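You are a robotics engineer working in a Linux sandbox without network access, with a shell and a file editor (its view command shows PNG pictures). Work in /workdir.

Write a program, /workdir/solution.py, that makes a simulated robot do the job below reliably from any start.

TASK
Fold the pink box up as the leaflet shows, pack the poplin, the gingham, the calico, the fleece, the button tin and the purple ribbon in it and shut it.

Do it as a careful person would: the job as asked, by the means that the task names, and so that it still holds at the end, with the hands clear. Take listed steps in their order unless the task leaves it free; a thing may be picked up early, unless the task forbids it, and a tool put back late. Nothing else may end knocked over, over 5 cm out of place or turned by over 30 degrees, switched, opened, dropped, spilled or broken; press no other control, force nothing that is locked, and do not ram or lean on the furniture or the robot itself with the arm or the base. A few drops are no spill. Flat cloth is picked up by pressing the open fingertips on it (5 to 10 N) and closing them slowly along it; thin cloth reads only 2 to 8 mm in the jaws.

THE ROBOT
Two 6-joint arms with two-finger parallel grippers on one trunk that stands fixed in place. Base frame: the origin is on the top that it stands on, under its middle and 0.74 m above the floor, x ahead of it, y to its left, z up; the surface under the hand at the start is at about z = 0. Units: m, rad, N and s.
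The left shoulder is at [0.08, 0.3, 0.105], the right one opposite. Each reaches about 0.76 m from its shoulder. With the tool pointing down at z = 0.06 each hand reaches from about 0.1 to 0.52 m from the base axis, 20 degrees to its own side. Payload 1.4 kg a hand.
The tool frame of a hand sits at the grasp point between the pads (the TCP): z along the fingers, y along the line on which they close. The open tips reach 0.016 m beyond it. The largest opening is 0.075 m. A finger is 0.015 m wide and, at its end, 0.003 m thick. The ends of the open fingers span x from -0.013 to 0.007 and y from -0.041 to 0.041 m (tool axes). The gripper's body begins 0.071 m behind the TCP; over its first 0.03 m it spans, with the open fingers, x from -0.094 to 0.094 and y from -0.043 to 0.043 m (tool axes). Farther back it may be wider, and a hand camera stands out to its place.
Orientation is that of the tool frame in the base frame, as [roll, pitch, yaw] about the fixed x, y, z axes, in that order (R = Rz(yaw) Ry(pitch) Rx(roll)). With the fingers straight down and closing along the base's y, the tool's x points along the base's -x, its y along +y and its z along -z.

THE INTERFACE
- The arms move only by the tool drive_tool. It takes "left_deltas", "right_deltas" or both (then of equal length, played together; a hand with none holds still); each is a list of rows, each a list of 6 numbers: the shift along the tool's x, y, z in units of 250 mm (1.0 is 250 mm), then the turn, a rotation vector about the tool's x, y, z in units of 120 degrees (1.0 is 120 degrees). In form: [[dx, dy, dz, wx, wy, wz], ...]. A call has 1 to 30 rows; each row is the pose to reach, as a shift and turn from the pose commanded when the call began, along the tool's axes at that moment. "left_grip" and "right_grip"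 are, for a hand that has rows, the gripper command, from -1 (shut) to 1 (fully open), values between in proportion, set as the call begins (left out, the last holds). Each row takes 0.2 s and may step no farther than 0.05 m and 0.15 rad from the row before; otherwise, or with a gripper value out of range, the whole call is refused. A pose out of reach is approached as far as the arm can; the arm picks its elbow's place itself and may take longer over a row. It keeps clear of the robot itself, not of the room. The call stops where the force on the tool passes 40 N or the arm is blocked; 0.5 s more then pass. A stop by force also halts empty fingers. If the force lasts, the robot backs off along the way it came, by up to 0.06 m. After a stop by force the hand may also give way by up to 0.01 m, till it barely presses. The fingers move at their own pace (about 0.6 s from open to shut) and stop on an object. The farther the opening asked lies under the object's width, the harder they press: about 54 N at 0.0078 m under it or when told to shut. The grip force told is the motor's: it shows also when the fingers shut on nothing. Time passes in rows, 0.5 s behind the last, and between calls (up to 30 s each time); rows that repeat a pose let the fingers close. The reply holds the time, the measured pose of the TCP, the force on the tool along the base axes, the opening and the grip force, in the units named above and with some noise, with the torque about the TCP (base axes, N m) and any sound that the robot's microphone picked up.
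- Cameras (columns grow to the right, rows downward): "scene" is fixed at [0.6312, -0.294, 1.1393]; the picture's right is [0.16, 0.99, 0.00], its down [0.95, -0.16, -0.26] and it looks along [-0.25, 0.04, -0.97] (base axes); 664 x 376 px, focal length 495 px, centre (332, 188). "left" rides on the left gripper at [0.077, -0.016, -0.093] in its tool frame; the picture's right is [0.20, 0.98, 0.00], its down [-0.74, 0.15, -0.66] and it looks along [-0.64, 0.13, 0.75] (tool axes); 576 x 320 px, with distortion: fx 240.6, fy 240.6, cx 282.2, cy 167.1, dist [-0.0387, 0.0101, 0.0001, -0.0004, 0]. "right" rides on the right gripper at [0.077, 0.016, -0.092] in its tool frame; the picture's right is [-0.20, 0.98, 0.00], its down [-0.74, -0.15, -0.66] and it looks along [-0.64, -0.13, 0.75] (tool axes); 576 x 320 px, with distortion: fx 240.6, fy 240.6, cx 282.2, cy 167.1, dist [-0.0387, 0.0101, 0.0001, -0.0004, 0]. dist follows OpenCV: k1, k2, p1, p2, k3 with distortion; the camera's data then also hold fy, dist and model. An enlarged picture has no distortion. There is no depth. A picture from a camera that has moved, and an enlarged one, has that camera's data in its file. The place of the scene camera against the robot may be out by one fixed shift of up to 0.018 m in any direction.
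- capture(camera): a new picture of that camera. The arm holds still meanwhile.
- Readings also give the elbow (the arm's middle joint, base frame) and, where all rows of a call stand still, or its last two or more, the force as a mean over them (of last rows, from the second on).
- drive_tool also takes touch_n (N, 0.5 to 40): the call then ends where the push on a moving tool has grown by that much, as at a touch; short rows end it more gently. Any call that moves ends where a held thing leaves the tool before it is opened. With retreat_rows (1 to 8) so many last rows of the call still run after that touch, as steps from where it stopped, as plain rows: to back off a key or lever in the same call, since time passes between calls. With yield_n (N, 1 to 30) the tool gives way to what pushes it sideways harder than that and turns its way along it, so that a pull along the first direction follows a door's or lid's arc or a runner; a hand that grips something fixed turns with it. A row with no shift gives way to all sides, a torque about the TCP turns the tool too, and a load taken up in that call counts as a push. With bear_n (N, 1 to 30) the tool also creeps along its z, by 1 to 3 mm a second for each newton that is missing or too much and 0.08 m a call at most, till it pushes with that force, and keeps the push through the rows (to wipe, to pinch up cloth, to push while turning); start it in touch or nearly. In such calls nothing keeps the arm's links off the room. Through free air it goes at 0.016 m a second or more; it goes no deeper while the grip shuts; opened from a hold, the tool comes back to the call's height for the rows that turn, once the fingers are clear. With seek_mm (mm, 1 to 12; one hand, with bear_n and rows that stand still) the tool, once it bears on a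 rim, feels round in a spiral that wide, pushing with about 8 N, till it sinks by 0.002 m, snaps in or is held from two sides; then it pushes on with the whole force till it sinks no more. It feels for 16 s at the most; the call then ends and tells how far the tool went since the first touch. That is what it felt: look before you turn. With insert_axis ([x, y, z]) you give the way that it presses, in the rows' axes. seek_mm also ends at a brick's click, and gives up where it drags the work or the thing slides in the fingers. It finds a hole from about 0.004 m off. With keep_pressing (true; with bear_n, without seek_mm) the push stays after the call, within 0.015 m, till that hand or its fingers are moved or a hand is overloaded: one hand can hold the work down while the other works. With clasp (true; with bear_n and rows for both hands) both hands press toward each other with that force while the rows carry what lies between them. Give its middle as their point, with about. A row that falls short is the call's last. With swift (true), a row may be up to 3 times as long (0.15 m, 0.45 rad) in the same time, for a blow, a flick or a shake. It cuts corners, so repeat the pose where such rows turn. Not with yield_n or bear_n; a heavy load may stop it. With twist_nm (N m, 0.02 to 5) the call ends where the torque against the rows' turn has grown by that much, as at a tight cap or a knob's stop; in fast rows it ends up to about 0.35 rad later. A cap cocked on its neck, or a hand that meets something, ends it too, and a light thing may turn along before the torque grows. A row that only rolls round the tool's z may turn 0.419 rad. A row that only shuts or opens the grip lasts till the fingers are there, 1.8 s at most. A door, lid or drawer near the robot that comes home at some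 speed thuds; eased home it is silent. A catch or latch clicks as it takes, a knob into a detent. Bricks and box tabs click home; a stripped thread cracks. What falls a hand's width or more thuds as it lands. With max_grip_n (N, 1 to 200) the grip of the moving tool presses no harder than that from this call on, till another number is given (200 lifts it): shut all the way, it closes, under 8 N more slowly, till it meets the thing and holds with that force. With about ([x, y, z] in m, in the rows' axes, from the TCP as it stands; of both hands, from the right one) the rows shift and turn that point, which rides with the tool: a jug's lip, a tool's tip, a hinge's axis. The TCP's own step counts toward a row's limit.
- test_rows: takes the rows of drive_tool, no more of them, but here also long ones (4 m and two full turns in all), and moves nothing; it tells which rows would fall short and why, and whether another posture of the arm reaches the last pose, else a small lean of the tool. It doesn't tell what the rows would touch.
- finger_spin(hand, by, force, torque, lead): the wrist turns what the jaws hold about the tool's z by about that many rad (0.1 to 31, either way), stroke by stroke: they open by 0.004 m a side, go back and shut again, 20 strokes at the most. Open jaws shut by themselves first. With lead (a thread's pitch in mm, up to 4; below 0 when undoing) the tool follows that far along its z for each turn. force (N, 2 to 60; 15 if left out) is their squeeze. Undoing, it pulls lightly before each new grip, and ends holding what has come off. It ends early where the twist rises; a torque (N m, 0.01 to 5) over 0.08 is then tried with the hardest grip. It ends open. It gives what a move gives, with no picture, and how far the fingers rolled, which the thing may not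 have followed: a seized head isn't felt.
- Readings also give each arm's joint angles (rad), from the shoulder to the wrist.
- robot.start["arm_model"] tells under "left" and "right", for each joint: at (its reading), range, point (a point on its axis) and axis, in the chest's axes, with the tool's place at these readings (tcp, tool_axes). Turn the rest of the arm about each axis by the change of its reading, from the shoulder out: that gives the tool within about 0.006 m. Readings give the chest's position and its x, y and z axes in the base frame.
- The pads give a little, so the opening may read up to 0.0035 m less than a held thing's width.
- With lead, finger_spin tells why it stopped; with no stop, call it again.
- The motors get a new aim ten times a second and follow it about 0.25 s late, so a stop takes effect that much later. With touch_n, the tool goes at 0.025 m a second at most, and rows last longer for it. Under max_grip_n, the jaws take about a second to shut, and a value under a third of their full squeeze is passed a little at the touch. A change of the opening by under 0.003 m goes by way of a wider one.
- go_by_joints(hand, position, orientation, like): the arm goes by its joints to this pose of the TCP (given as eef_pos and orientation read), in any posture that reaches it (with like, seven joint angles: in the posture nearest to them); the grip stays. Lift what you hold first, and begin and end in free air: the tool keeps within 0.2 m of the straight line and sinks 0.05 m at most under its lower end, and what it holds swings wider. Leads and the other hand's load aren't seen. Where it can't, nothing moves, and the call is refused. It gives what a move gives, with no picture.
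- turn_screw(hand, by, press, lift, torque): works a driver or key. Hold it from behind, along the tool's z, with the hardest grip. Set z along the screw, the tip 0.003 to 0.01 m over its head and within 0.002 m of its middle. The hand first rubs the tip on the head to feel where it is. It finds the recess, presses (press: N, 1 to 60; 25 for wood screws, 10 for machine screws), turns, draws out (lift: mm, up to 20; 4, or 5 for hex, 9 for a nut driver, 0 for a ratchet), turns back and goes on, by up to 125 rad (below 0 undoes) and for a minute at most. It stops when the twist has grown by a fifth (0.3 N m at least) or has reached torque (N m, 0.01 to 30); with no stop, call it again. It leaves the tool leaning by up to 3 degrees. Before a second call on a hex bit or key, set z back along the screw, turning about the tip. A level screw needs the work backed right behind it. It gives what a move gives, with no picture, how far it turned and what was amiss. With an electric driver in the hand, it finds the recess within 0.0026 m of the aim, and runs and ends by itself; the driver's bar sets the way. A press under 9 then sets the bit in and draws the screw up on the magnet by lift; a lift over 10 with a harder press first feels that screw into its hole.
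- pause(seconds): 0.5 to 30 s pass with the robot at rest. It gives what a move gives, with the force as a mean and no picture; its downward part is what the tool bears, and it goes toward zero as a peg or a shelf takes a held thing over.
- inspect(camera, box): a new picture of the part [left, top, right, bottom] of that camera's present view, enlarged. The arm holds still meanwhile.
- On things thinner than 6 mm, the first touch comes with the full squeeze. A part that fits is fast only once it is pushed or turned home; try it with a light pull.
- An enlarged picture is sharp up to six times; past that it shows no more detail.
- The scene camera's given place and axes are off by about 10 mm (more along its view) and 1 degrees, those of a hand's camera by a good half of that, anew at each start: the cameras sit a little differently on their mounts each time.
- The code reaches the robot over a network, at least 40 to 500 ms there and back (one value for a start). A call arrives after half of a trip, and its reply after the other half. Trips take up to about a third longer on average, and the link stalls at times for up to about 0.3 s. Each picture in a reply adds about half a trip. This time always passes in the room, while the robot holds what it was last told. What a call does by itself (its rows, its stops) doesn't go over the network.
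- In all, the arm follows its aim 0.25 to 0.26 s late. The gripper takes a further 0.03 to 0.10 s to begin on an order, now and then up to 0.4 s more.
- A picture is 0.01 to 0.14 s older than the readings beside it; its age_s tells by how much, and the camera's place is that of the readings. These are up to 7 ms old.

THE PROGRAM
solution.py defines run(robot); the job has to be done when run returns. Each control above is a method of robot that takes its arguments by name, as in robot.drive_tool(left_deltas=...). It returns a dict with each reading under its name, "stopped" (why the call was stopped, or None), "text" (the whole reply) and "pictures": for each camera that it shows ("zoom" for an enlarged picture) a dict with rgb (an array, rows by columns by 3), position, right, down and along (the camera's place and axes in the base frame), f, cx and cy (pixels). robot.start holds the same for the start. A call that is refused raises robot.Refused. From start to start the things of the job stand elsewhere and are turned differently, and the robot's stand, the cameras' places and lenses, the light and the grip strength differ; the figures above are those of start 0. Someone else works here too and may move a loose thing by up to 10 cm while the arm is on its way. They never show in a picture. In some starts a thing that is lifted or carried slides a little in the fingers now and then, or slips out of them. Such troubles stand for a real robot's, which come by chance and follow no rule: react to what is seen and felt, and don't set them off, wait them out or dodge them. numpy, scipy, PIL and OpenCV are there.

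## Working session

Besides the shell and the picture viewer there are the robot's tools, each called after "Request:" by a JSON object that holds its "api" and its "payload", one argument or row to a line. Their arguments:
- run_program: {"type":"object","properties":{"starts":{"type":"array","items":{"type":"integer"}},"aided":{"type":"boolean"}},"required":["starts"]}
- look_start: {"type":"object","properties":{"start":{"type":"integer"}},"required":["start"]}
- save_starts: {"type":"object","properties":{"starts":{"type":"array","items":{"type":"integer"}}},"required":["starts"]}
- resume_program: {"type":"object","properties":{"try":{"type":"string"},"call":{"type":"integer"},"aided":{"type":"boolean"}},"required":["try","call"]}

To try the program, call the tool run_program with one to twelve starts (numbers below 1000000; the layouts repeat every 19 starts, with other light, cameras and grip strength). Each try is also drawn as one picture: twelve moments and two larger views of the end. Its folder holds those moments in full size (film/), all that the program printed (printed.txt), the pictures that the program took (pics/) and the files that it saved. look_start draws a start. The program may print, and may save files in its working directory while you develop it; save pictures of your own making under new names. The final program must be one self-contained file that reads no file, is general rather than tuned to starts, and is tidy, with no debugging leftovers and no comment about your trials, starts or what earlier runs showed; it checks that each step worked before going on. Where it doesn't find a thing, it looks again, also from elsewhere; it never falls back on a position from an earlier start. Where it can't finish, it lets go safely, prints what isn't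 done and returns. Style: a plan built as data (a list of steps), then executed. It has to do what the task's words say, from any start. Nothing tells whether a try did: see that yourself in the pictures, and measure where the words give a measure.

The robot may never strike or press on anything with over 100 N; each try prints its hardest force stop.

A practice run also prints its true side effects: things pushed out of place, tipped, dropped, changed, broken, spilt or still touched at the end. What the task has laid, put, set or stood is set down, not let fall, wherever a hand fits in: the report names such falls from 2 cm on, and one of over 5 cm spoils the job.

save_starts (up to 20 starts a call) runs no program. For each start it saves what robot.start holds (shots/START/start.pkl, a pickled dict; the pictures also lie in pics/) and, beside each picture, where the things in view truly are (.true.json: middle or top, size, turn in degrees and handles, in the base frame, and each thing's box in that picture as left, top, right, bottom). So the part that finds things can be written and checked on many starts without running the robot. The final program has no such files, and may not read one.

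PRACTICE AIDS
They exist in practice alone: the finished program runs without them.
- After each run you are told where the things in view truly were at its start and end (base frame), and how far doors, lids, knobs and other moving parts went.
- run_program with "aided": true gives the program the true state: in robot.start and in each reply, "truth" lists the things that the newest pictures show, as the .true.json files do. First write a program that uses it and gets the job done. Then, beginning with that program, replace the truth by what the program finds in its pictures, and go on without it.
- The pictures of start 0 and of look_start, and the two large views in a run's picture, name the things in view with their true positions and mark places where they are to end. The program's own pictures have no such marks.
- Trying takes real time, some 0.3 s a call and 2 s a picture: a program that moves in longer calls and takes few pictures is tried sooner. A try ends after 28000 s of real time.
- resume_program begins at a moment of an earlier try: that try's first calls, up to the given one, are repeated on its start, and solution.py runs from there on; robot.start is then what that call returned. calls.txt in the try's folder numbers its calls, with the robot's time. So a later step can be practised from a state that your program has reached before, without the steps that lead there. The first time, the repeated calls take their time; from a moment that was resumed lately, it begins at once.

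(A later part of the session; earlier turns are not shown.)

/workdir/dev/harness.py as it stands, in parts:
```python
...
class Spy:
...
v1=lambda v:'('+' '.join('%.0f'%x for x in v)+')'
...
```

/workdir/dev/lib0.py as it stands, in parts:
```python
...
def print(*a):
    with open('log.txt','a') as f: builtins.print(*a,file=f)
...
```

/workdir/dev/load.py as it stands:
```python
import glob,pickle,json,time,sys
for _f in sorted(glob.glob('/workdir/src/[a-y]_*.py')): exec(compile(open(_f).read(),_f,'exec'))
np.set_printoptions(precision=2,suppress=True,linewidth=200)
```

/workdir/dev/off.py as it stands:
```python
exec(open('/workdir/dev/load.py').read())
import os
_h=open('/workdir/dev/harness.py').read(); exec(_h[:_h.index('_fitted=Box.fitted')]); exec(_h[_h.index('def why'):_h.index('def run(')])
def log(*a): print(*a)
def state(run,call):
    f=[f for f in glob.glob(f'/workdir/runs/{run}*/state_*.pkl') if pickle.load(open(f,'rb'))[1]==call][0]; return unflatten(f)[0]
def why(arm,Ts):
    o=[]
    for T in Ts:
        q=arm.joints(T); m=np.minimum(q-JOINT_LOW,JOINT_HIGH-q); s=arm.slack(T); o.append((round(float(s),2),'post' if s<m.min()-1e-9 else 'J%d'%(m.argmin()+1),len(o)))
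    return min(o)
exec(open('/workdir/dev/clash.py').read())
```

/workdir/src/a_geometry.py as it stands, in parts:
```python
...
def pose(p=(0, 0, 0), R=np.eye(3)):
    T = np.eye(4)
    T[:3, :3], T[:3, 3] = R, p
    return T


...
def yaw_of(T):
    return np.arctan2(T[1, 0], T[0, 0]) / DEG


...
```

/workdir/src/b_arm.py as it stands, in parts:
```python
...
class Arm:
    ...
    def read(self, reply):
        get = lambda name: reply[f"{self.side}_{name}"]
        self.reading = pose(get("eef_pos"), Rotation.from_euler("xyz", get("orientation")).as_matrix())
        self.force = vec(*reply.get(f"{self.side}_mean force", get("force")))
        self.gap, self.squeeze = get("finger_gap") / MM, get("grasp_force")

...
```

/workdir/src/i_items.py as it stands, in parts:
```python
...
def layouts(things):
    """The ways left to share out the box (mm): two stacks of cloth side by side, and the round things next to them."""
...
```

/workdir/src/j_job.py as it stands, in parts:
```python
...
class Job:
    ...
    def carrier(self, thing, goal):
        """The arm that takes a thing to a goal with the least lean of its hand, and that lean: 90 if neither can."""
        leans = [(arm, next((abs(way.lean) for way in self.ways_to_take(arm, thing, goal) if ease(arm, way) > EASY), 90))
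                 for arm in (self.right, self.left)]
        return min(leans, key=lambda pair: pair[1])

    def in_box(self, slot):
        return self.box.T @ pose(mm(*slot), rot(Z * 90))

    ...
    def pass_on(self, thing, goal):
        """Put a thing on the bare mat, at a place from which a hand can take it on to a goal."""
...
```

```bash
cd /workdir && cat src/a_geometry.py src/b_arm.py
```

```text
import contextlib
import functools
import itertools
from dataclasses import dataclass, replace

import cv2
import numpy as np
from scipy.ndimage import map_coordinates
from scipy.optimize import least_squares
from scipy.spatial.transform import Rotation

# ---------------------------------------------------------------- geometry
# Poses are 4 x 4 matrices in metres. Angles are in degrees, but for the arms' joints.

MM = 1e-3
DEG = np.pi / 180
X, Y, Z = np.eye(3)
LEVEL = X + Y


class Failed(Exception):
    """A step did not have its effect, or cannot be carried out."""


class Slipped(Failed):
    """What was between the jaws has left them."""


def vec(*parts):
    return np.array(parts, float)


def mm(*parts):
    return vec(*parts) * MM


def norm(v):
    return np.linalg.norm(v, axis=-1)


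def unit(v):
    return v / (norm(v)[..., None] + 1e-12)


def rot(rotvec):
    """The rotation matrix of a rotation vector given in degrees."""
    return cv2.Rodrigues(np.asarray(rotvec, float) * DEG)[0]


def rotvec(R):
    return Rotation.from_matrix(R).as_rotvec() / DEG


def pose(p=(0, 0, 0), R=np.eye(3)):
    T = np.eye(4)
    T[:3, :3], T[:3, 3] = R, p
    return T


def inv(T):
    return pose(-T[:3, :3].T @ T[:3, 3], T[:3, :3].T)


def apply(T, points):
    return points @ T[:3, :3].T + T[:3, 3]


def turned(point, turn):
    """The motion that turns by a rotation vector about a point."""
    R = rot(turn)
    return pose(point - R @ point, R)


def flat(x, y, yaw):
    return pose((x, y, 0), rot(Z * yaw))


def yaw_of(T):
    return np.arctan2(T[1, 0], T[0, 0]) / DEG


def wrap(angle, period=360):
    return (angle + period / 2) % period - period / 2


def axes_along(z, x):
    z = unit(z)
    x = unit(x - z * (z @ x))
    return np.c_[x, np.cross(z, x), z]


def between(A, B, t):
    return pose(A[:3, 3] + t * (B[:3, 3] - A[:3, 3]), A[:3, :3] @ rot(t * rotvec(A[:3, :3].T @ B[:3, :3])))


def raised(T, height):
    return pose(Z * height * MM) @ T


def numbers(T):
    """A small motion as its shift (mm) and its rotation vector."""
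    return np.r_[T[:3, 3] / MM, rotvec(T[:3, :3])]


def apart(A, B):
    """How far two poses differ: metres and degrees."""
    return norm(A[:3, 3] - B[:3, 3]), norm(rotvec(A[:3, :3].T @ B[:3, :3]))


# ---------------------------------------------------------------- the arms

UPPER, FORE, WRIST, TOOL = vec(0, 0, 0.264), vec(-0.06, 0, 0.245), vec(0, 0, 0.074), vec(0.044, 0, 0.1663)
JOINT_LOW = vec(-2.58, -1.53, 0.45, -1.53, -1.53, -2.05)
JOINT_HIGH = vec(2.58, 2.05, 3.05, 1.53, 1.53, 2.05)
STIFFNESS = vec(80, 80, 80, 10, 10, 10)             # N m / rad of the motors
FLEX = vec(0, 0.045, 0.03, 0.45, 0.6, 0) * DEG      # rad / N m that the readings don't show
DOWN = np.diag([-1.0, 1, -1])
TIP = mm(0, 0, 16)
OPEN = 75
POST = 0.06                                         # the radius of the trunk and of the arms' feet
HAND_HULL = mm(*[(x, s * y, z) for s in (-1, 1) for x, y, z in
                 ((0, 41, 16), (94, 43, -70), (-94, 43, -50), (110, 20, -90), (0, 65, -55))])


def tip_at(point, R, tip=TIP):
    """The pose of the TCP that puts a point of the tool at a place."""
    return pose(point - R @ tip, R)


def hand_clearance(T, points, gap):
    """Roughly how far the nearest of the points is from a hand."""
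    x, y, z = (apply(inv(T), points) / MM).T
    fingers = (z - 16, x - 7, 0.7 * (0.9 * z - 21 - x), -96 - x, abs(y) - gap / 2 - np.interp(z, (-50, -12, 16), (23, 6, 3)))
    wrist = (z + 88, abs(x) - 105, abs(y) - 45)
    return min(np.max(fingers, 0).min(), np.max(wrist, 0).min()) * MM


class Arm:
    """One arm's kinematics, with what the calibration finds out about it."""

    def __init__(self, side, start):
        self.side = side
        self.foot = vec(0.06, 0.3 if side == "left" else -0.3, 0.1049)
        self.read(start)
        self.command = self.reading
        self.nominal = np.eye(4), np.zeros(6), inv(self.reading) @ Picture(start["pictures"][side]).camera
        self.adopt(*self.nominal)

    def adopt(self, base, offset, mount):
        """From now on, reckon with this place of the arm, these errors of its readings and this place of its camera."""
        self.base, self.offset, self.mount = base, offset, mount
        self.goal, self.bias = self.true_pose(self.solve(self.command)), np.zeros(6)

    def read(self, reply):
        get = lambda name: reply[f"{self.side}_{name}"]
        self.reading = pose(get("eef_pos"), Rotation.from_euler("xyz", get("orientation")).as_matrix())
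        self.force = vec(*reply.get(f"{self.side}_mean force", get("force")))
        self.gap, self.squeeze = get("finger_gap") / MM, get("grasp_force")

    def chain(self, q):
        """A point on each joint's axis, these axes, and the pose of the TCP."""
        q = q / DEG
        swing = rot(Z * q[0])
        upper, fore, wrist = (swing @ rot(Y * a) for a in np.cumsum(q[1:4]))
        R = wrist @ rot(X * q[4]) @ rot(Z * q[5])
        points = np.cumsum([self.foot, 0.02 * swing[:, 0], upper @ UPPER, fore @ FORE, wrist @ WRIST, R @ TOOL], 0)
        return points, np.array([Z, *[swing[:, 1]] * 3, wrist[:, 0], R[:, 2]]), pose(points[5], R)

    def solve(self, T):
        """The joint angles for a pose as it is read; out of reach, the elbow goes past its range."""
        p = apply(T, -TOOL) - self.foot
        swing = np.arctan2(p[1], p[0])
        M = rot(-Z * swing / DEG) @ T[:3, :3]
        pitch = (np.arctan2(M[0, 2], M[2, 2]) + 0.5) % (2 * np.pi) - 0.5
        r, z = np.hypot(p[0], p[1]) - 0.02 - WRIST[2] * np.sin(pitch), p[2] - WRIST[2] * np.cos(pitch)
        a, b = UPPER[2], np.hypot(FORE[0], FORE[2])
        bend = np.arccos(np.clip((r * r + z * z - a * a - b * b) / (2 * a * b), -1, 1))
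        shoulder = np.arctan2(r, z) - np.arctan2(b * np.sin(bend), a + b * np.cos(bend))
        elbow = bend - np.arctan2(FORE[0], FORE[2])
        return vec(swing, shoulder, elbow, pitch - shoulder - elbow,
                   -np.arcsin(np.clip(M[1, 2], -1, 1)), np.arctan2(M[1, 0], M[1, 1]))

    def sag(self, q):
        """How far the links' weight bends each joint beyond its reading."""
        points, axes, T = self.chain(q)
        masses = vec(0, 1.4, 1.0, 0.45, 0.4, 0.7)
        centres = np.array([points[0], points[1:3].mean(0), points[2:4].mean(0), points[4],
                            apply(T, -TOOL[2] * Z), apply(T, vec(0.008, 0, -0.09))])
        beyond = lambda v: np.cumsum(v[::-1], 0)[::-1]
        levers = beyond(masses[:, None] * centres) - beyond(masses)[:, None] * points
        return FLEX * 9.81 * (axes[:, 1] * levers[:, 0] - axes[:, 0] * levers[:, 1])

    def true_pose(self, q):
        return self.base @ self.chain(q + self.offset + self.sag(q))[2]

    def joints(self, T):
        """The joint readings at which the TCP truly stands at a pose."""
        q = self.solve(inv(self.base) @ T) - self.offset
        return q - self.sag(q)

    def reserve(self, T):
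        """How far the joints are from their ends (rad) at a pose; below 0 it is out of reach."""
        q = self.joints(T)
        return min((q - JOINT_LOW).min(), (JOINT_HIGH - q).min())

    def slack(self, T):
        """The reserve, or less where the hand comes near the robot's own posts."""
        posts = norm((apply(T, HAND_HULL)[:, None] - [self.foot, 0 * self.foot]) * LEVEL).min() - POST
        return min(self.reserve(T), 5 * posts)

    def pressing(self, T, force, tip=TIP):
        """The pose to command so that the soft joints, held at T, push with that force."""
        q = self.joints(T)
        points, axes, tool = self.chain(q)
        return self.true_pose(q + np.cross(axes, apply(tool, tip) - points) @ force / STIFFNESS)

    @property
    def now(self):
        return self.true_pose(self.solve(self.reading))

    def lag(self, T):
        """From where the fingertips would be at a pose to where they are (mm)."""
        return (apply(self.now, TIP) - apply(T, TIP)) / MM

    def correct(self, T, share):
        """From now on, command a share of what the joints lack of a pose on top."""
        self.bias = np.clip(self.bias + share * (self.joints(T) - self.joints(self.now)), -0.06, 0.06)

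    def facing(self, point, lean=0, spin=0):
        """The hand's orientation over a point: down, but for a lean away from the shoulder."""
        out = unit((point - self.foot) * LEVEL)
        return axes_along(out * np.tan(lean * DEG) - Z, -out) @ rot(Z * spin)

    def within_reach(self, T):
        """The pose, leant outward about the fingertips as far as the arm needs it."""
        across = unit(np.cross(apply(T, -TOOL) - self.foot, Z))
        leant = (turned(apply(T, TIP), across * lean) @ T for lean in range(0, 70, 2))
        return next((P for P in leant if self.reserve(P) > 0.04), T)

    @property
    def parking(self):
        place = self.foot * LEVEL + rot(Z * (-45 if self.side == "right" else 10)) @ vec(0.35, 0, 0.12)
        return self.within_reach(pose(place, self.facing(place, 5)))

    @property
    def parked(self):
        return apart(self.goal, self.parking)[0] < 0.02

    def swing_to(self, start, end):
        """A way between two poses along which all joints turn evenly."""
        a, b = self.joints(start), self.joints(end)
        count = int(np.abs(b - a).max() / 0.08) + 1
        return [self.true_pose(a + (b - a) * i / count) for i in range(1, count)] + [end]


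class Body:
    """Moves the hands along true poses, and takes pictures."""

    def __init__(self, robot):
        self.robot = robot
        self.left, self.right = self.arms = Arm("left", robot.start), Arm("right", robot.start)
        self.clicks = 0
        self.scene_camera = Picture(robot.start["pictures"]["scene"]).camera

    def order(self, control, **arguments):
        try:
            reply = control(**arguments)
        except self.robot.Refused as refusal:
            raise Failed(f"the robot has refused a move ({refusal})") from refusal
        for arm in self.arms:
            arm.read(reply)
        self.clicks += reply["text"].count("click")
        return reply

    def wait(self, seconds):
        self.order(self.robot.pause, seconds=seconds)

    def move(self, arm, way, gap=None, **options):
        if gap is not None:
            options[f"{arm.side}_grip"] = float(2 * gap / OPEN - 1)
        self.move_together([arm], [[T] for T in way], **options)

    def move_together(self, arms, way, step=40, turn=7.5, rest=0, **options):
        """The way lists a pose for each of the arms; a row takes at most step mm and turn degrees."""
        rows, last = [], [arm.goal for arm in arms]
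        for poses in way:
            shift, angle = np.max([apart(A, B) for A, B in zip(last, poses)], 0)
            count = int(max(shift / (step * MM), angle / turn) * 0.999) + 1
            rows += [[between(A, B, (i + 1) / count) for A, B in zip(last, poses)] for i in range(count)]
            last = poses
        rows += [last] * rest
        for arm, poses in zip(arms, zip(*rows)):
            if min(arm.reserve(T) for T in poses) < min(0, arm.reserve(arm.goal)) - 0.02:
                raise Failed(f"a place is out of the {arm.side} arm's reach")
        for first in range(0, len(rows), 30):
            aims = []
            for arm, poses in zip(arms, zip(*rows[first:first + 30])):
                commands = [arm.chain(arm.joints(T) + arm.bias)[2] for T in poses]
                deltas = [inv(arm.command) @ T for T in commands]
                options[f"{arm.side}_deltas"] = [np.r_[T[:3, 3] / 0.25, rotvec(T[:3, :3]) / 120].tolist() for T in deltas]
                aims.append((commands[-1], poses[-1]))
            reply = self.order(self.robot.drive_tool, **options)
            for arm, aim in zip(arms, aims):
                arm.command, arm.goal = aim
            if reply["stopped"] or "out of reach" in reply["text"]:
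                for arm in self.arms if reply["stopped"] else arms:
                    arm.command, arm.goal, arm.bias = arm.reading, arm.now, np.zeros(6)
                if "left the tool" in reply["text"]:
                    raise Slipped("something has slipped from the jaws")
                raise Failed(f"a move was cut short ({reply['stopped'] or 'out of reach'})")

    def settle(self, arm, T, tolerance=1.5, tries=3):
        """Make up for the joints' friction till the fingertips are within so many mm of a pose."""
        for _ in range(tries):
            if norm(arm.lag(T)) > tolerance:
                arm.correct(T, 0.7)
                self.move(arm, [], rest=1)

    def relax(self, arm):
        if arm.bias.any():
            arm.goal, arm.bias = arm.true_pose(arm.joints(arm.goal) + arm.bias), np.zeros(6)

    def grip(self, arm, gap, **options):
        self.move(arm, [], gap=gap, rest=5, **options)

    def brush(self, arm, T, gap, **options):
        """Move on to a pose even if card that lay between both pads leaves them on the way."""
        for opening in (gap, None, None):
            with contextlib.suppress(Slipped):
                return self.move(arm, [T], gap=opening, **options)

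    def travel(self, arm, T, above, **options):
        """Go to a pose through the free air, the whole hand staying so many mm above the table."""
        self.relax(arm)
        if (apart(arm.goal, T) < vec(0.025, 15)).all():
            return self.move(arm, [T], **options)
        lifted = lambda P: arm.within_reach(raised(P, max(0, above - apply(P, HAND_HULL)[:, 2].min() / MM)))
        start, end = lifted(arm.goal), lifted(T)
        way = arm.swing_to(arm.goal, start) + [lifted(P) for P in arm.swing_to(start, end)] + arm.swing_to(end, T)
        self.move(arm, thin_out(arm.goal, way), **options)

    def picture(self, arm=None):
        name = arm.side if arm else "scene"
        if arm:
            self.wait(0.5)
        picture = Picture(self.robot.capture(camera=name)["pictures"][name])
        if arm:
            picture.joints = arm.solve(arm.reading)
        picture.camera = arm.now @ arm.mount if arm else self.scene_camera
        return picture


def thin_out(start, way):
    """Leave out the poses of a way that one row can skip."""
    kept = [start]
    for T, following in zip(way, way[1:]):
        shift, angle = apart(kept[-1], following)
        if shift > 0.03 or angle > 7:
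            kept.append(T)
    return kept[1:] + way[-1:]
```

```bash
cd /workdir && cat > dev/t29.py <<'E'
exec(open('/workdir/dev/off.py').read())
job=state('103_start47',651); th=job.things[2]
print([ (t.name,v1(t.T[:3,3]*1e3),round(yaw_of(t.T)),t.slot) for t in job.things])
for t in job.things:
    k=Spy.truth[t.name]; print(t.name,k['centre'],k['yaw'])
    if not t.slot: t.T=pose((*k['centre'][:2],t.T[2,3]),t.T[:3,:3])
for slot in {s[2] for s in layouts(job.things)}:
    print(slot,job.carrier(th,job.in_box(slot))[1])
    job.transfer=lambda arm,thing,place: print('pass',arm.side,place[:3,3],yaw_of(place))
    try: job.pass_on(th,job.in_box(slot))
    except Failed as f: print(f)
E
python3 dev/t29.py; ls runs/103_start47/film | tail -3
```

```text
[('poplin', '(309 -317 3)', 2, (58, 5, 3)), ('gingham', '(309 -317 19)', 2, (58, 5, 19)), ('calico', '(146 -54 8)', 7, None), ('fleece', '(250 -21 8)', 7, None), ('button tin', '(157 -103 8)', 165, None), ('purple ribbon', '(254 -104 8)', -15, None)]
poplin [0.319, -0.32, 0.011] -177.0
gingham [0.322, -0.319, 0.027] 1.0
calico [0.149, -0.042, 0.016] 4.0
fleece [0.261, -0.03, 0.016] 9.0
button tin [0.165, -0.119, 0.017] 7.0
purple ribbon [0.264, -0.107, 0.017] 7.0
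(0, 5, 3) 90
pass left [ 0.36 -0.06  0.  ] 0.0
09_1406s.png
10_1502s.png
11_1528s.png
```

```bash
cd /workdir && cat src/c_picture.py src/d_box.py src/e_calibrate.py src/f_table.py
```

```text
# ---------------------------------------------------------------- pictures

MAP_CORNER, MAP_CELL = vec(-0.25, -0.95), 4 * MM
MAP = np.stack(np.meshgrid(np.arange(300), np.arange(400), 0), -1)[:, :, 0] * MAP_CELL + (*MAP_CORNER, 0)


def sample(image, pixels):
    return map_coordinates(image, [pixels[..., 1], pixels[..., 0]], order=1, mode="nearest")


def blur(image, sigma):
    return cv2.GaussianBlur(image, (0, 0), sigma)


def grow(mask, size):
    return cv2.dilate(mask.astype(np.uint8), np.ones((size, size), np.uint8)) > 0


class Picture:
    """A picture freed of distortion, its camera's pose, and what its colours tell."""

    def __init__(self, data):
        self.f, self.centre = data["f"], vec(data["cx"], data["cy"]) - 0.5
        left, _, right = np.linalg.svd(np.c_[data["right"], data["down"], data["along"]])
        self.camera = pose(data["position"], left @ right)
        self.joints = None
        rgb = np.asarray(data["rgb"], np.float32)
        if data.get("dist") is not None:
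            lens = lambda fy: vec((self.f, 0, self.centre[0]), (0, fy, self.centre[1]), (0, 0, 1))
            rgb = cv2.undistort(rgb, lens(data["fy"]), vec(*data["dist"]), None, lens(self.f))
        self.rgb = rgb
        r, g, b = cv2.split(blur(rgb, 0.8))
        total = r + g + b + 30
        self.light = np.log(total)
        self.rosy = r + b - 2 * g
        self.pink = (self.rosy > np.interp(r, (215, 245), (0.05, 0.022)) * total) & (r > b)
        self.green = (g - r > 0.035 * total) & (g >= b)
        smooth = cv2.blur(rgb, (5, 5))
        top, colour = smooth.max(2), np.ptp(smooth, axis=2)
        distant = norm(self.camera[:3, 3]) > 0.95
        robot = ((top < 125) & (colour < 14)) | (distant & (colour < 0.13 * top) & ~self.pink)
        self.hidden = np.float32(grow(~grow(~robot, 5), 11 if distant else 15))
        self.evidence = (np.float32(self.pink) - self.green) * (1 - self.hidden)

    @property
    def mat(self):
        return self.green & (self.light < np.median(self.light[self.green]) + 0.25) if self.green.any() else self.green

    @property
    def balanced(self):
        """The picture with its colour cast and brightness evened out by those of the mat."""
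        return self.rgb / np.median(self.rgb[self.green], 0) * (120, 150, 133) if self.green.any() else self.rgb

    def project(self, points):
        """The pixels of the points, and their depths."""
        local = apply(inv(self.camera), points)
        depth = np.maximum(local[..., 2], 1e-3)
        return self.centre + self.f * local[..., :2] / depth[..., None], depth

    def shows(self, pixels):
        inside = ((pixels > 4) & (pixels < vec(*self.light.shape[::-1]) - 5)).all(-1)
        return inside & (sample(self.hidden, pixels) < 0.5)

    def mapped(self, image):
        """The image laid on the map of the table, each cell weighted by how steeply the camera looks at it."""
        pixels, depth = self.project(MAP)
        steep = self.camera[2, 3] / norm(MAP - self.camera[:3, 3])
        return sample(np.float32(image), pixels) * steep * ((depth > 0.05) & self.shows(pixels))

    def from_above(self, image, corner, size, cell, height):
        """The image laid on a level plane: columns along x and rows along y, from that corner."""
        corners = vec((0, 0), (1, 0), (1, 1), (0, 1)) * size
        pixels = self.project(np.c_[corner + corners * cell, [height] * 4])[0]
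        warp = cv2.getPerspectiveTransform(np.float32(pixels), np.float32(corners))
        return cv2.warpPerspective(np.float32(image), warp, tuple(size))


# ---------------------------------------------------------------- the box
# The box's frame: the origin under the middle of its floor, x to its right, y toward the lid, z up.

CARD = 3 * MM
BALANCE = mm(0, 50, 0)


def mirrored(half):
    return half + [(-x, y) for x, y in half[::-1]]


def panel_table():
    """name: (parent, a point of the crease, the way the panel runs from it, outline), flat and in mm."""
    table = {
        "floor": (None, (0, 0), (0, 1), mirrored([(101.5, -71.6), (101.5, 71.6)])),
        "front wall": ("floor", (0, -71.6), (0, -1), mirrored([(103, -110.6), (103, -71.6)])),
        "wall top": ("front wall", (0, -110.6), (0, -1), mirrored([(99, -117.2), (99, -110.6)])),
        "inner wall": ("wall top", (0, -117.2), (0, -1), mirrored(
            [(38.8, -154), (38.8, -156.8), (73.5, -156.8), (73.5, -154), (95.8, -154), (98.8, -117.2)])),
        "back wall": ("floor", (0, 71.6), (0, 1), mirrored([(102, 71.6), (102, 110.3)])),
        "lid": ("back wall", (0, 110.3), (0, 1), mirrored([(97.4, 110.3), (97.4, 243.4)])),
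        "flap": ("lid", (0, 243.4), (0, 1), mirrored([(92.6, 243.4), (80.2, 275.4)])),
    }
    for side, s in (("left", -1), ("right", 1)):
        for name, parent, point, way, outline in (
                ("side", "floor", (101.5, 0), (1, 0), [(101.5, -68.2), (140.7, -68.2), (140.7, 68.2), (101.5, 68.2)]),
                ("front ear", f"{side} side", (122, -68.2), (0, -1),
                 [(105.2, -68.2), (105.2, -117.6), (129, -117.6), (138.8, -98.4), (138.8, -68.2)]),
                ("back ear", f"{side} side", (122, 68.2), (0, 1),
                 [(138.8, 68.2), (138.8, 95.4), (128.6, 115.4), (105.2, 115.4), (105.2, 68.2)]),
                ("wing", "lid", (96.8, 180), (1, 0), [(96.8, 119), (109.4, 124), (116.4, 131), (122.3, 140.2),
                                                      (128.1, 152), (128.1, 225.6), (96.8, 238.7)])):
            table[f"{side} {name}"] = (parent, (s * point[0], point[1]), (s * way[0], way[1]),
                                       [(s * x, y) for x, y in outline[::s]])
    return table


class Panel:
    def __init__(self, name, parent, point, way, outline):
        self.name, self.parent = name, parent
        self.crease = mm(*point, 1.5)
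        self.way = vec(*way, 0)
        self.axis = np.cross(self.way, Z)
        self.outline = mm(*[(x, y, 1.5) for x, y in outline])
        rim, along = [], []
        for a, b in zip(self.outline, np.roll(self.outline, -1, 0)):
            length = norm(b - a)
            for d in np.linspace(3 * MM, length - 3 * MM, int(length / (5 * MM))) if length > 9 * MM else []:
                rim.append(a + d * unit(b - a))
                along.append(unit(b - a))
        self.rim, self.along = np.array(rim), np.array(along)


PANELS = {name: Panel(name, *entry) for name, entry in panel_table().items()}
WINGS = ("right wing", "left wing")


def lineage(name):
    return [] if name is None else [name] + lineage(PANELS[name].parent)


def in_front(camera, corners):
    """The part of a polygon that lies in front of a camera."""
    depth = apply(inv(camera), corners)[:, 2] - 0.02
    if depth.min() > 0:
        return corners
    kept = []
    for a, b, da, db in zip(corners, np.roll(corners, -1, 0), depth, np.roll(depth, -1)):
        kept += [a] * int(da > 0) + ([a + (b - a) * da / (da - db)] if da * db < 0 else [])
    return np.array(kept)


@dataclass
class Matches:
    """Points of the box's outline, each with the plane through the camera of the edge seen near it."""
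    panels: np.ndarray
    points: np.ndarray
    planes: np.ndarray
    due: int


class Box:
    """Where the box is believed to lie, and how far each crease is folded."""

    def __init__(self, T, angles=None):
        self.T = T
        self.angles = dict(angles or dict.fromkeys(PANELS, 0.0))

    def changed(self, angles):
        return Box(self.T, {**self.angles, **angles})

    def at(self, T):
        return Box(T, self.angles)

    def tipped(self, crease, angle):
        """The whole box turned about the line of a crease, so that the floor rises from it."""
        return self.at(self.T @ turned(PANELS[crease].crease, -PANELS[crease].axis * angle))

    @property
    def lid_angle(self):
        return self.angles["back wall"] + self.angles["lid"]

    def rim(self, names=PANELS):
        frames = self.frames()
        return np.vstack([apply(frames[name], PANELS[name].rim) for name in names])

    def frames(self):
        """For each panel, the motion from its place in the flat blank to where it is."""
        frames = {None: self.T}
        for name, panel in PANELS.items():
            frames[name] = frames[panel.parent] @ turned(panel.crease, panel.axis * self.angles[name])
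        return frames

    def cover(self, picture, frames=None):
        """The part of a picture that the box should cover."""
        frames = frames or self.frames()
        mask = np.zeros(picture.light.shape, np.float32)
        for name, panel in PANELS.items():
            for face in (-CARD / 2, CARD / 2):
                corners = in_front(picture.camera, apply(frames[name], panel.outline + face * Z))
                if len(corners) > 2:
                    cv2.fillPoly(mask, [np.int32(16 * picture.project(corners)[0])], 1, shift=4)
        return mask

    def agreement(self, pictures):
        """How many pixels the box would cover that are pink, less those that are not."""
        frames = self.frames()
        return sum(float(np.vdot(picture.evidence, self.cover(picture, frames))) for picture in pictures)

    def outline_matches(self, picture, reach):
        """Look for the box's outline within so many pixels of where it should be."""
        frames = self.frames()
        names = np.concatenate([[name] * len(panel.rim) for name, panel in PANELS.items()])
        middle = self.rim()
        along = np.vstack([panel.along @ frames[name][:3, :3].T for name, panel in PANELS.items()])
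        face = np.vstack([np.tile(frames[name][:3, 2], (len(panel.rim), 1)) for name, panel in PANELS.items()])
        eye = picture.camera[:3, 3]
        out = unit(np.cross(along, middle - eye))
        out *= np.sign((out * np.cross(along, face)).sum(1))[:, None]
        points = middle + face * np.sign((out * face).sum(1))[:, None] * CARD / 2
        pixels, depth = picture.project(points)
        across = unit((out @ picture.camera[:3, :3])[:, :2])
        beside = lambda offsets: pixels[:, None] + offsets[None, :, None] * across[:, None]
        free = sample(self.cover(picture, frames), beside(vec(2, 3.5, 5))).max(1) < 0.5
        offsets = np.arange(-reach - 1, reach + 1.1, 0.5)
        profile = sample(picture.rosy, beside(offsets))
        drop, offsets = profile[:, :-4] - profile[:, 4:], offsets[2:-2]
        best = drop.max(1)
        weight = np.maximum(drop - 0.4 * best[:, None], 0) * (abs(offsets - offsets[drop.argmax(1)][:, None]) < 2.6)
        shift = (weight * offsets).sum(1) / (weight.sum(1) + 1e-9)
        seen = pixels + across * shift[:, None]
        due = free & picture.shows(pixels) & (depth > 0.03)
        good = due & picture.shows(seen) & (best > 15) & (abs(shift) < reach - 1)
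        planes = np.c_[across, -(across * (seen - picture.centre)).sum(1) / picture.f] * (picture.f / depth)[:, None]
        return Matches(names[good], points[good], planes[good], int(due.sum()))

    def stepped(self, x, creases):
        """The box shifted (mm) and turned along its own axes, and with the creases folded further."""
        return Box(self.T @ flat(x[0] * MM, x[1] * MM, x[2]),
                   {**self.angles, **{name: min(self.angles[name] + d, 105) for name, d in zip(creases, x[3:])}})

    def fitted(self, pictures, doubt, moved):
        """The box as the pictures show it, and the share of its outline that they confirm.

        doubt tells by how many degrees each crease may be off, moved by how many mm the whole box.
        """
        creases = list(doubt)
        spread = np.r_[moved, moved, moved / 3, list(doubt.values())]
        x = np.zeros(len(spread))
        for size in (1, 1, 0.5, 0.25, 0.12):
            for i in np.flatnonzero(spread * size > 1):
                trials = [x + np.eye(len(x))[i] * spread[i] * size * k for k in (0, -0.5, 0.5, -1, 1)]
                x = max(trials, key=lambda t: self.stepped(t, creases).agreement(pictures) - 10 * norm(t / spread) ** 2)
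        for reach in (12, 8, 6, 4, 4):
            box = self.stepped(x, creases)
            matches = [box.outline_matches(picture, reach) for picture in pictures]
            rows, errors = map(np.concatenate, zip(*[box.equations(*pair, creases) for pair in zip(pictures, matches)]))
            change = np.zeros(len(x))
            for _ in range(6):
                weights = 0.2 / (1 + ((errors + rows @ change) * 4 / reach) ** 2)
                normal = rows.T @ (weights[:, None] * rows) + np.diag(spread ** -2.0)
                change = -np.linalg.solve(normal, rows.T @ (weights * errors) + x / spread ** 2)
            x = x + change
        share = (abs(errors + rows @ change) < 2).sum() / (20 + sum(found.due for found in matches))
        return self.stepped(x, creases), share

    def searched(self, pictures):
        """The box at the place within 0.14 m at which it covers the pink in the pictures best."""
        box = self
        for shift, turn, count in ((28, 15, 5), (10, 5, 2)):
            steps = range(-count, count + 1)
            box = max((box.at(box.T @ flat(a * shift * MM, b * shift * MM, c * turn))
                       for a in steps for b in steps for c in steps[1:-1]), key=lambda b: b.agreement(pictures))
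        return box

    def equations(self, picture, found, creases):
        """The misfit of each matched point in pixels, and how it changes with each number of stepped()."""
        points, normals = found.points, found.planes @ picture.camera[:3, :3].T
        frames = self.frames()
        columns = [normals @ self.T[:3, :2] * MM, np.cross(points - self.T[:3, 3], normals)[:, 2:] * DEG]
        for name in creases:
            moves = np.isin(found.panels, [other for other in PANELS if name in lineage(other)])
            lever = points - apply(frames[name], PANELS[name].crease)
            columns.append((moves * (np.cross(lever, normals) @ frames[name][:3, :3] @ PANELS[name].axis) * DEG)[:, None])
        return np.hstack(columns), (normals * (points - picture.camera[:3, 3])).sum(1)


# ---------------------------------------------------------------- finding the blank, calibrating the arms

BLANK_MIDDLE = mm(0, 60, 0)
FINGER_APEX = mm((6.4, 39.3, 15.5), (6.4, -39.3, 15.5))


def find_blank(pictures):
    """Roughly where the pictures show the flat blank."""
    evidence = np.float32(sum(picture.mapped(1.0 * picture.pink - 2.0 * picture.green) for picture in pictures))
    half = 62
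    best = (-np.inf, None)
    for yaw in range(0, 360, 2):
        shape = np.zeros((2 * half + 1,) * 2, np.float32)
        for panel in PANELS.values():
            corners = ((panel.outline - BLANK_MIDDLE) @ rot(Z * yaw).T)[:, :2] / MAP_CELL + half
            cv2.fillPoly(shape, [np.int32(16 * corners)], 1, shift=4)
        _, score, _, cell = cv2.minMaxLoc(cv2.matchTemplate(evidence, shape / shape.sum(), cv2.TM_CCORR))
        if score > best[0]:
            best = (score, flat(*(MAP_CORNER + (vec(*cell) + half) * MAP_CELL), yaw) @ pose(-BLANK_MIDDLE))
    return best[1]


def calibration_poses(arm, T, count):
    """Safe and very different postures from which the hand's camera sees most of the flat blank."""
    rim = apply(T, np.vstack([panel.outline for panel in PANELS.values()]))
    postures = []
    for x, y, z, yaw, roll, lean in itertools.product(
            (0.27, 0.35, 0.43), rim[:, 1].mean() + vec(-0.16, -0.08, 0, 0.08, 0.16, 0.24), (0.09, 0.14),
            range(-175, 126, 25), (-40, -20, 0, 20, 40), (-40, -20, 0, 25)):
        P = pose((x, y, z), rot(Z * yaw) @ rot(-Y * lean) @ rot(X * roll) @ DOWN)
        local = apply(inv(P @ arm.mount), rim)
        u, v = (local[:, :2] / np.maximum(local[:, 2:], 1e-3)).T
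        hull = apply(P, HAND_HULL)
        shown = np.mean((abs(u) < 1.1) & (v > -0.65) & (v < 0.3))
        if shown > 0.35 and (hull.min(0) > (0.19, -0.65, 0.055)).all() and arm.slack(P) > 0.08:
            postures.append((-shown, *arm.joints(P)))
    if len(postures) < count:
        raise Failed("the blank cannot be looked at from enough sides")
    postures = np.array(sorted(postures))[:8 * count, 1:]
    chosen = [postures[norm(postures - postures.mean(0)).argmax()]]
    while len(chosen) < count:
        chosen.append(postures[norm(postures[:, None] - chosen).min(1).argmax()])
    tour = [arm.joints(arm.goal)]
    while chosen:
        tour.append(chosen.pop(norm(chosen - tour[-1]).argmin()))
    return [arm.true_pose(q) for q in tour[1:]]


def overlap(picture, T):
    return np.vdot((picture.pink - 0.5) * (1 - picture.hidden), Box(T).cover(picture))


def roughly_placed(pictures, T):
    """The blank's pose, shifted to where one hand's pictures agree with it best."""
    for size in (45, 18, 7):
        T = max((pose(size * mm(a, b, 0)) @ T for a in range(-2, 3) for b in range(-2, 3)),
                key=lambda P: sum(overlap(picture, P) for picture in pictures))
    return T


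def place_camera(picture, T, steps, reaches, spread):
    """Move a picture's camera to where it sees the flat blank at T as the picture shows it.

    It is first panned and tilted in steps of so many degrees, then fitted to the edges within so many pixels.
    The spread tells how far off (mm, degrees) it may have been.
    """
    blank, given = Box(T), picture.camera

    def aimed(camera):
        picture.camera = camera
        return overlap(picture, T)

    def misfit(x):
        camera = picture.camera @ pose(x[:3] * MM, rot(x[3:]))
        return np.r_[(apply(inv(camera), found.points) * found.planes).sum(1), numbers(inv(given) @ camera) / np.repeat(spread, 3)]

    for step in steps:
        picture.camera = max([picture.camera @ pose(R=rot(step * vec(a, b, 0)))
                              for a in range(-3, 4) for b in range(-3, 4)], key=aimed)
    for reach in reaches:
        found = blank.outline_matches(picture, reach)
        fit = least_squares(misfit, np.zeros(6), loss="cauchy", f_scale=reach / 5)
        picture.camera = picture.camera @ pose(fit.x[:3] * MM, rot(fit.x[3:]))
    return fit


def sights_of_blank(pictures, T):
    """For each picture that shows it well: the camera's pose in the blank's frame, and weights for errors of that pose."""
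    T = roughly_placed(pictures, T)
    for picture in pictures:
        given = picture.camera
        fit = place_camera(picture, T, (2.5, 0.8), (20, 14, 10, 6, 4, 4), (60, 15))
        placed, picture.camera = picture.camera, given
        if len(fit.fun) > 75 and np.mean(abs(fit.fun) < 0.7) > 0.8:
            spread = 0.25 * np.linalg.inv(fit.jac.T @ fit.jac) + np.diag([0.4 ** 2] * 3 + [0.12 ** 2] * 3)
            yield picture, inv(T) @ placed, np.linalg.cholesky(np.linalg.inv(spread)).T


def finger_apexes(pictures, mount):
    """The pixels of the two open fingertips, which stand still in all pictures of a hand's camera."""
    light = np.exp(np.percentile([picture.light for picture in pictures], 70, axis=0))
    local = apply(inv(mount), FINGER_APEX)
    apexes = []
    for u, v in np.int32(pictures[0].centre + pictures[0].f * local[:, :2] / local[:, 2:]):
        patch = cv2.resize(light[v - 40:v + 50, u - 45:u + 45], None, fx=4, fy=4, interpolation=cv2.INTER_CUBIC)
        labels = cv2.connectedComponents(np.uint8(patch < (np.percentile(patch, 3) + np.median(patch)) / 2))[1]
        rows, columns = np.nonzero(labels == np.bincount(labels[labels > 0]).argmax())
        apexes.append(vec(u - 45, v - 40) + vec(columns[rows < rows.min() + 12].mean(), rows.min()) / 4 - 0.375)
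    return np.array(apexes)


def fit_arm(arm, pictures, T):
    """Fit the arm's base, joint offsets and camera mount to its pictures of the flat blank, lying at T."""
    apexes = finger_apexes(pictures, arm.mount)
    sights = [(picture.joints + arm.sag(picture.joints), inv(T @ camera), weight)
              for picture, camera, weight in sights_of_blank(pictures, T)]
    if len(sights) < 0.6 * len(pictures):
        raise Failed(f"the {arm.side} camera does not find the blank")
    spread = vec(30, 30, 8, 0.5, 1.5, 3, 0.01, 0.7, 0.7, 3, 3, 3, 8, 8, 8, 0.5, 0.5, 0.5)

    def unpack(x):
        return (pose(x[:3] * MM) @ turned(T[:3, 3], x[3:6]), x[6:12] * DEG,
                pose(x[12:15] * MM) @ arm.mount @ pose(R=rot(x[15:])))

    def misfit(x):
        base, offset, mount = unpack(x)
        local = apply(inv(mount), FINGER_APEX)
        tips = pictures[0].centre + pictures[0].f * local[:, :2] / local[:, 2:] - apexes
        return np.concatenate([weight @ numbers(seen @ base @ arm.chain(q + offset)[2] @ mount) for q, seen, weight in sights]
                              + [tips.ravel() / 0.6, x / spread])

    fit = least_squares(misfit, np.zeros(18), x_scale=spread)
    fit = least_squares(misfit, fit.x, x_scale=spread, loss="cauchy", f_scale=2.5)
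    if np.mean(abs(fit.fun) < 3) < 0.85:
        raise Failed(f"the {arm.side} camera's pictures of the blank disagree")
    arm.adopt(*unpack(fit.x))
    return fit


def fit_arm_and_blank(arm, pictures, hint):
    """Fit the first arm, and tell where the blank lies: about where it was hinted, or else where this hand sees it."""
    seen = find_blank(pictures)
    for guess in (hint, seen, seen @ turned(BLANK_MIDDLE, Z * 180)):
        with contextlib.suppress(Failed):
            T = roughly_placed(pictures, guess)
            fit_arm(arm, pictures, T)
            straight = turned(T[:3, 3], -Z * yaw_of(arm.base))
            arm.adopt(straight @ arm.base, arm.offset, arm.mount)
            return straight @ T
    raise Failed("the blank is not to be seen")


# ---------------------------------------------------------------- the table

def smoothed(mask, gaps, specks):
    """A mask without gaps and without specks narrower than so many cells."""
    return grow(~grow(~grow(mask, gaps), gaps + specks - 1), specks)


class Table:
    """Where the table ends ahead of the robot, and how far each place on it is from anything but the green mat."""

    def __init__(self, foot):
        self.foot = foot
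        self.edge = self.clearance = None

    def update(self, pictures, blank):
        known = np.uint8(norm((MAP - self.foot) * LEVEL) < 0.105)
        for panel in PANELS.values():
            corners = (apply(blank.T, panel.outline)[:, :2] - MAP_CORNER) / MAP_CELL
            cv2.fillPoly(known, [np.int32(16 * corners)], 1, shift=4)

        def seen(masks):
            maps = [smoothed((picture.mapped(mask) > 0.4) | grow(known, 3), 3, 13) for picture, mask in zip(pictures, masks)]
            return smoothed(np.any(maps, 0), 7, 1)

        mat, green = seen(picture.mat for picture in pictures), seen(picture.green for picture in pictures)
        ahead = abs(MAP[:, 0, 1] - self.foot[1]) < 0.25
        self.edge = np.median((MAP[..., 0] * green)[ahead].max(1))
        beyond = MAP[..., 0] > self.edge - 0.03
        free = mat | beyond | ~grow(~green & ~beyond, 19)       # bright green is sunlit mat, but near a thing it may be cloth
        inside, outside = (cv2.distanceTransform(np.uint8(mask), cv2.DIST_L2, 5) for mask in (free, ~free))
        self.clearance = (inside - outside) * MAP_CELL

    def room_at(self, points):
        return sample(self.clearance, (points[..., :2] - MAP_CORNER) / MAP_CELL)

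    def clearing(self, boxes, touches=()):
        """The least shift, and its cost, that keeps the boxes on the table and clear of things, and the touches in reach."""
        shifts = mm(*itertools.product(range(-120, 121, 5), range(-200, 151, 5), [0]))
        crowding, trouble = np.zeros((2, len(shifts)))
        for box in boxes:
            rim = box.rim()
            crowding = np.maximum(crowding, 0.018 - self.room_at(rim[rim[:, 2] < 0.025][::2] + shifts[:, None]).min(1))
            trouble = np.maximum(trouble, (apply(box.T, BALANCE) + shifts)[:, 0] - (self.edge - 0.045))
        for point in touches:
            ahead, from_foot = (point + shifts)[:, 0], norm((point + shifts - self.foot) * LEVEL)
            trouble = np.max([trouble, 0.23 - from_foot, 0.19 - ahead, ahead - (self.edge - 0.05)], 0)
        cost = norm(shifts * (3, 1, 0)) + 10 * crowding + 30 * trouble
        return pose(shifts[cost.argmin()]), cost.min()

    def clear_place(self, box):
        return self.clearing([box])[0] @ box.T

    def way(self, box, goal, share=1):
        """Clear poses that lead the box to a goal, or that share of the way toward it."""
        return [box.T] + [self.clear_place(box.at(between(box.T, goal, t))) for t in np.linspace(0, share, 7)[1:]]
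```

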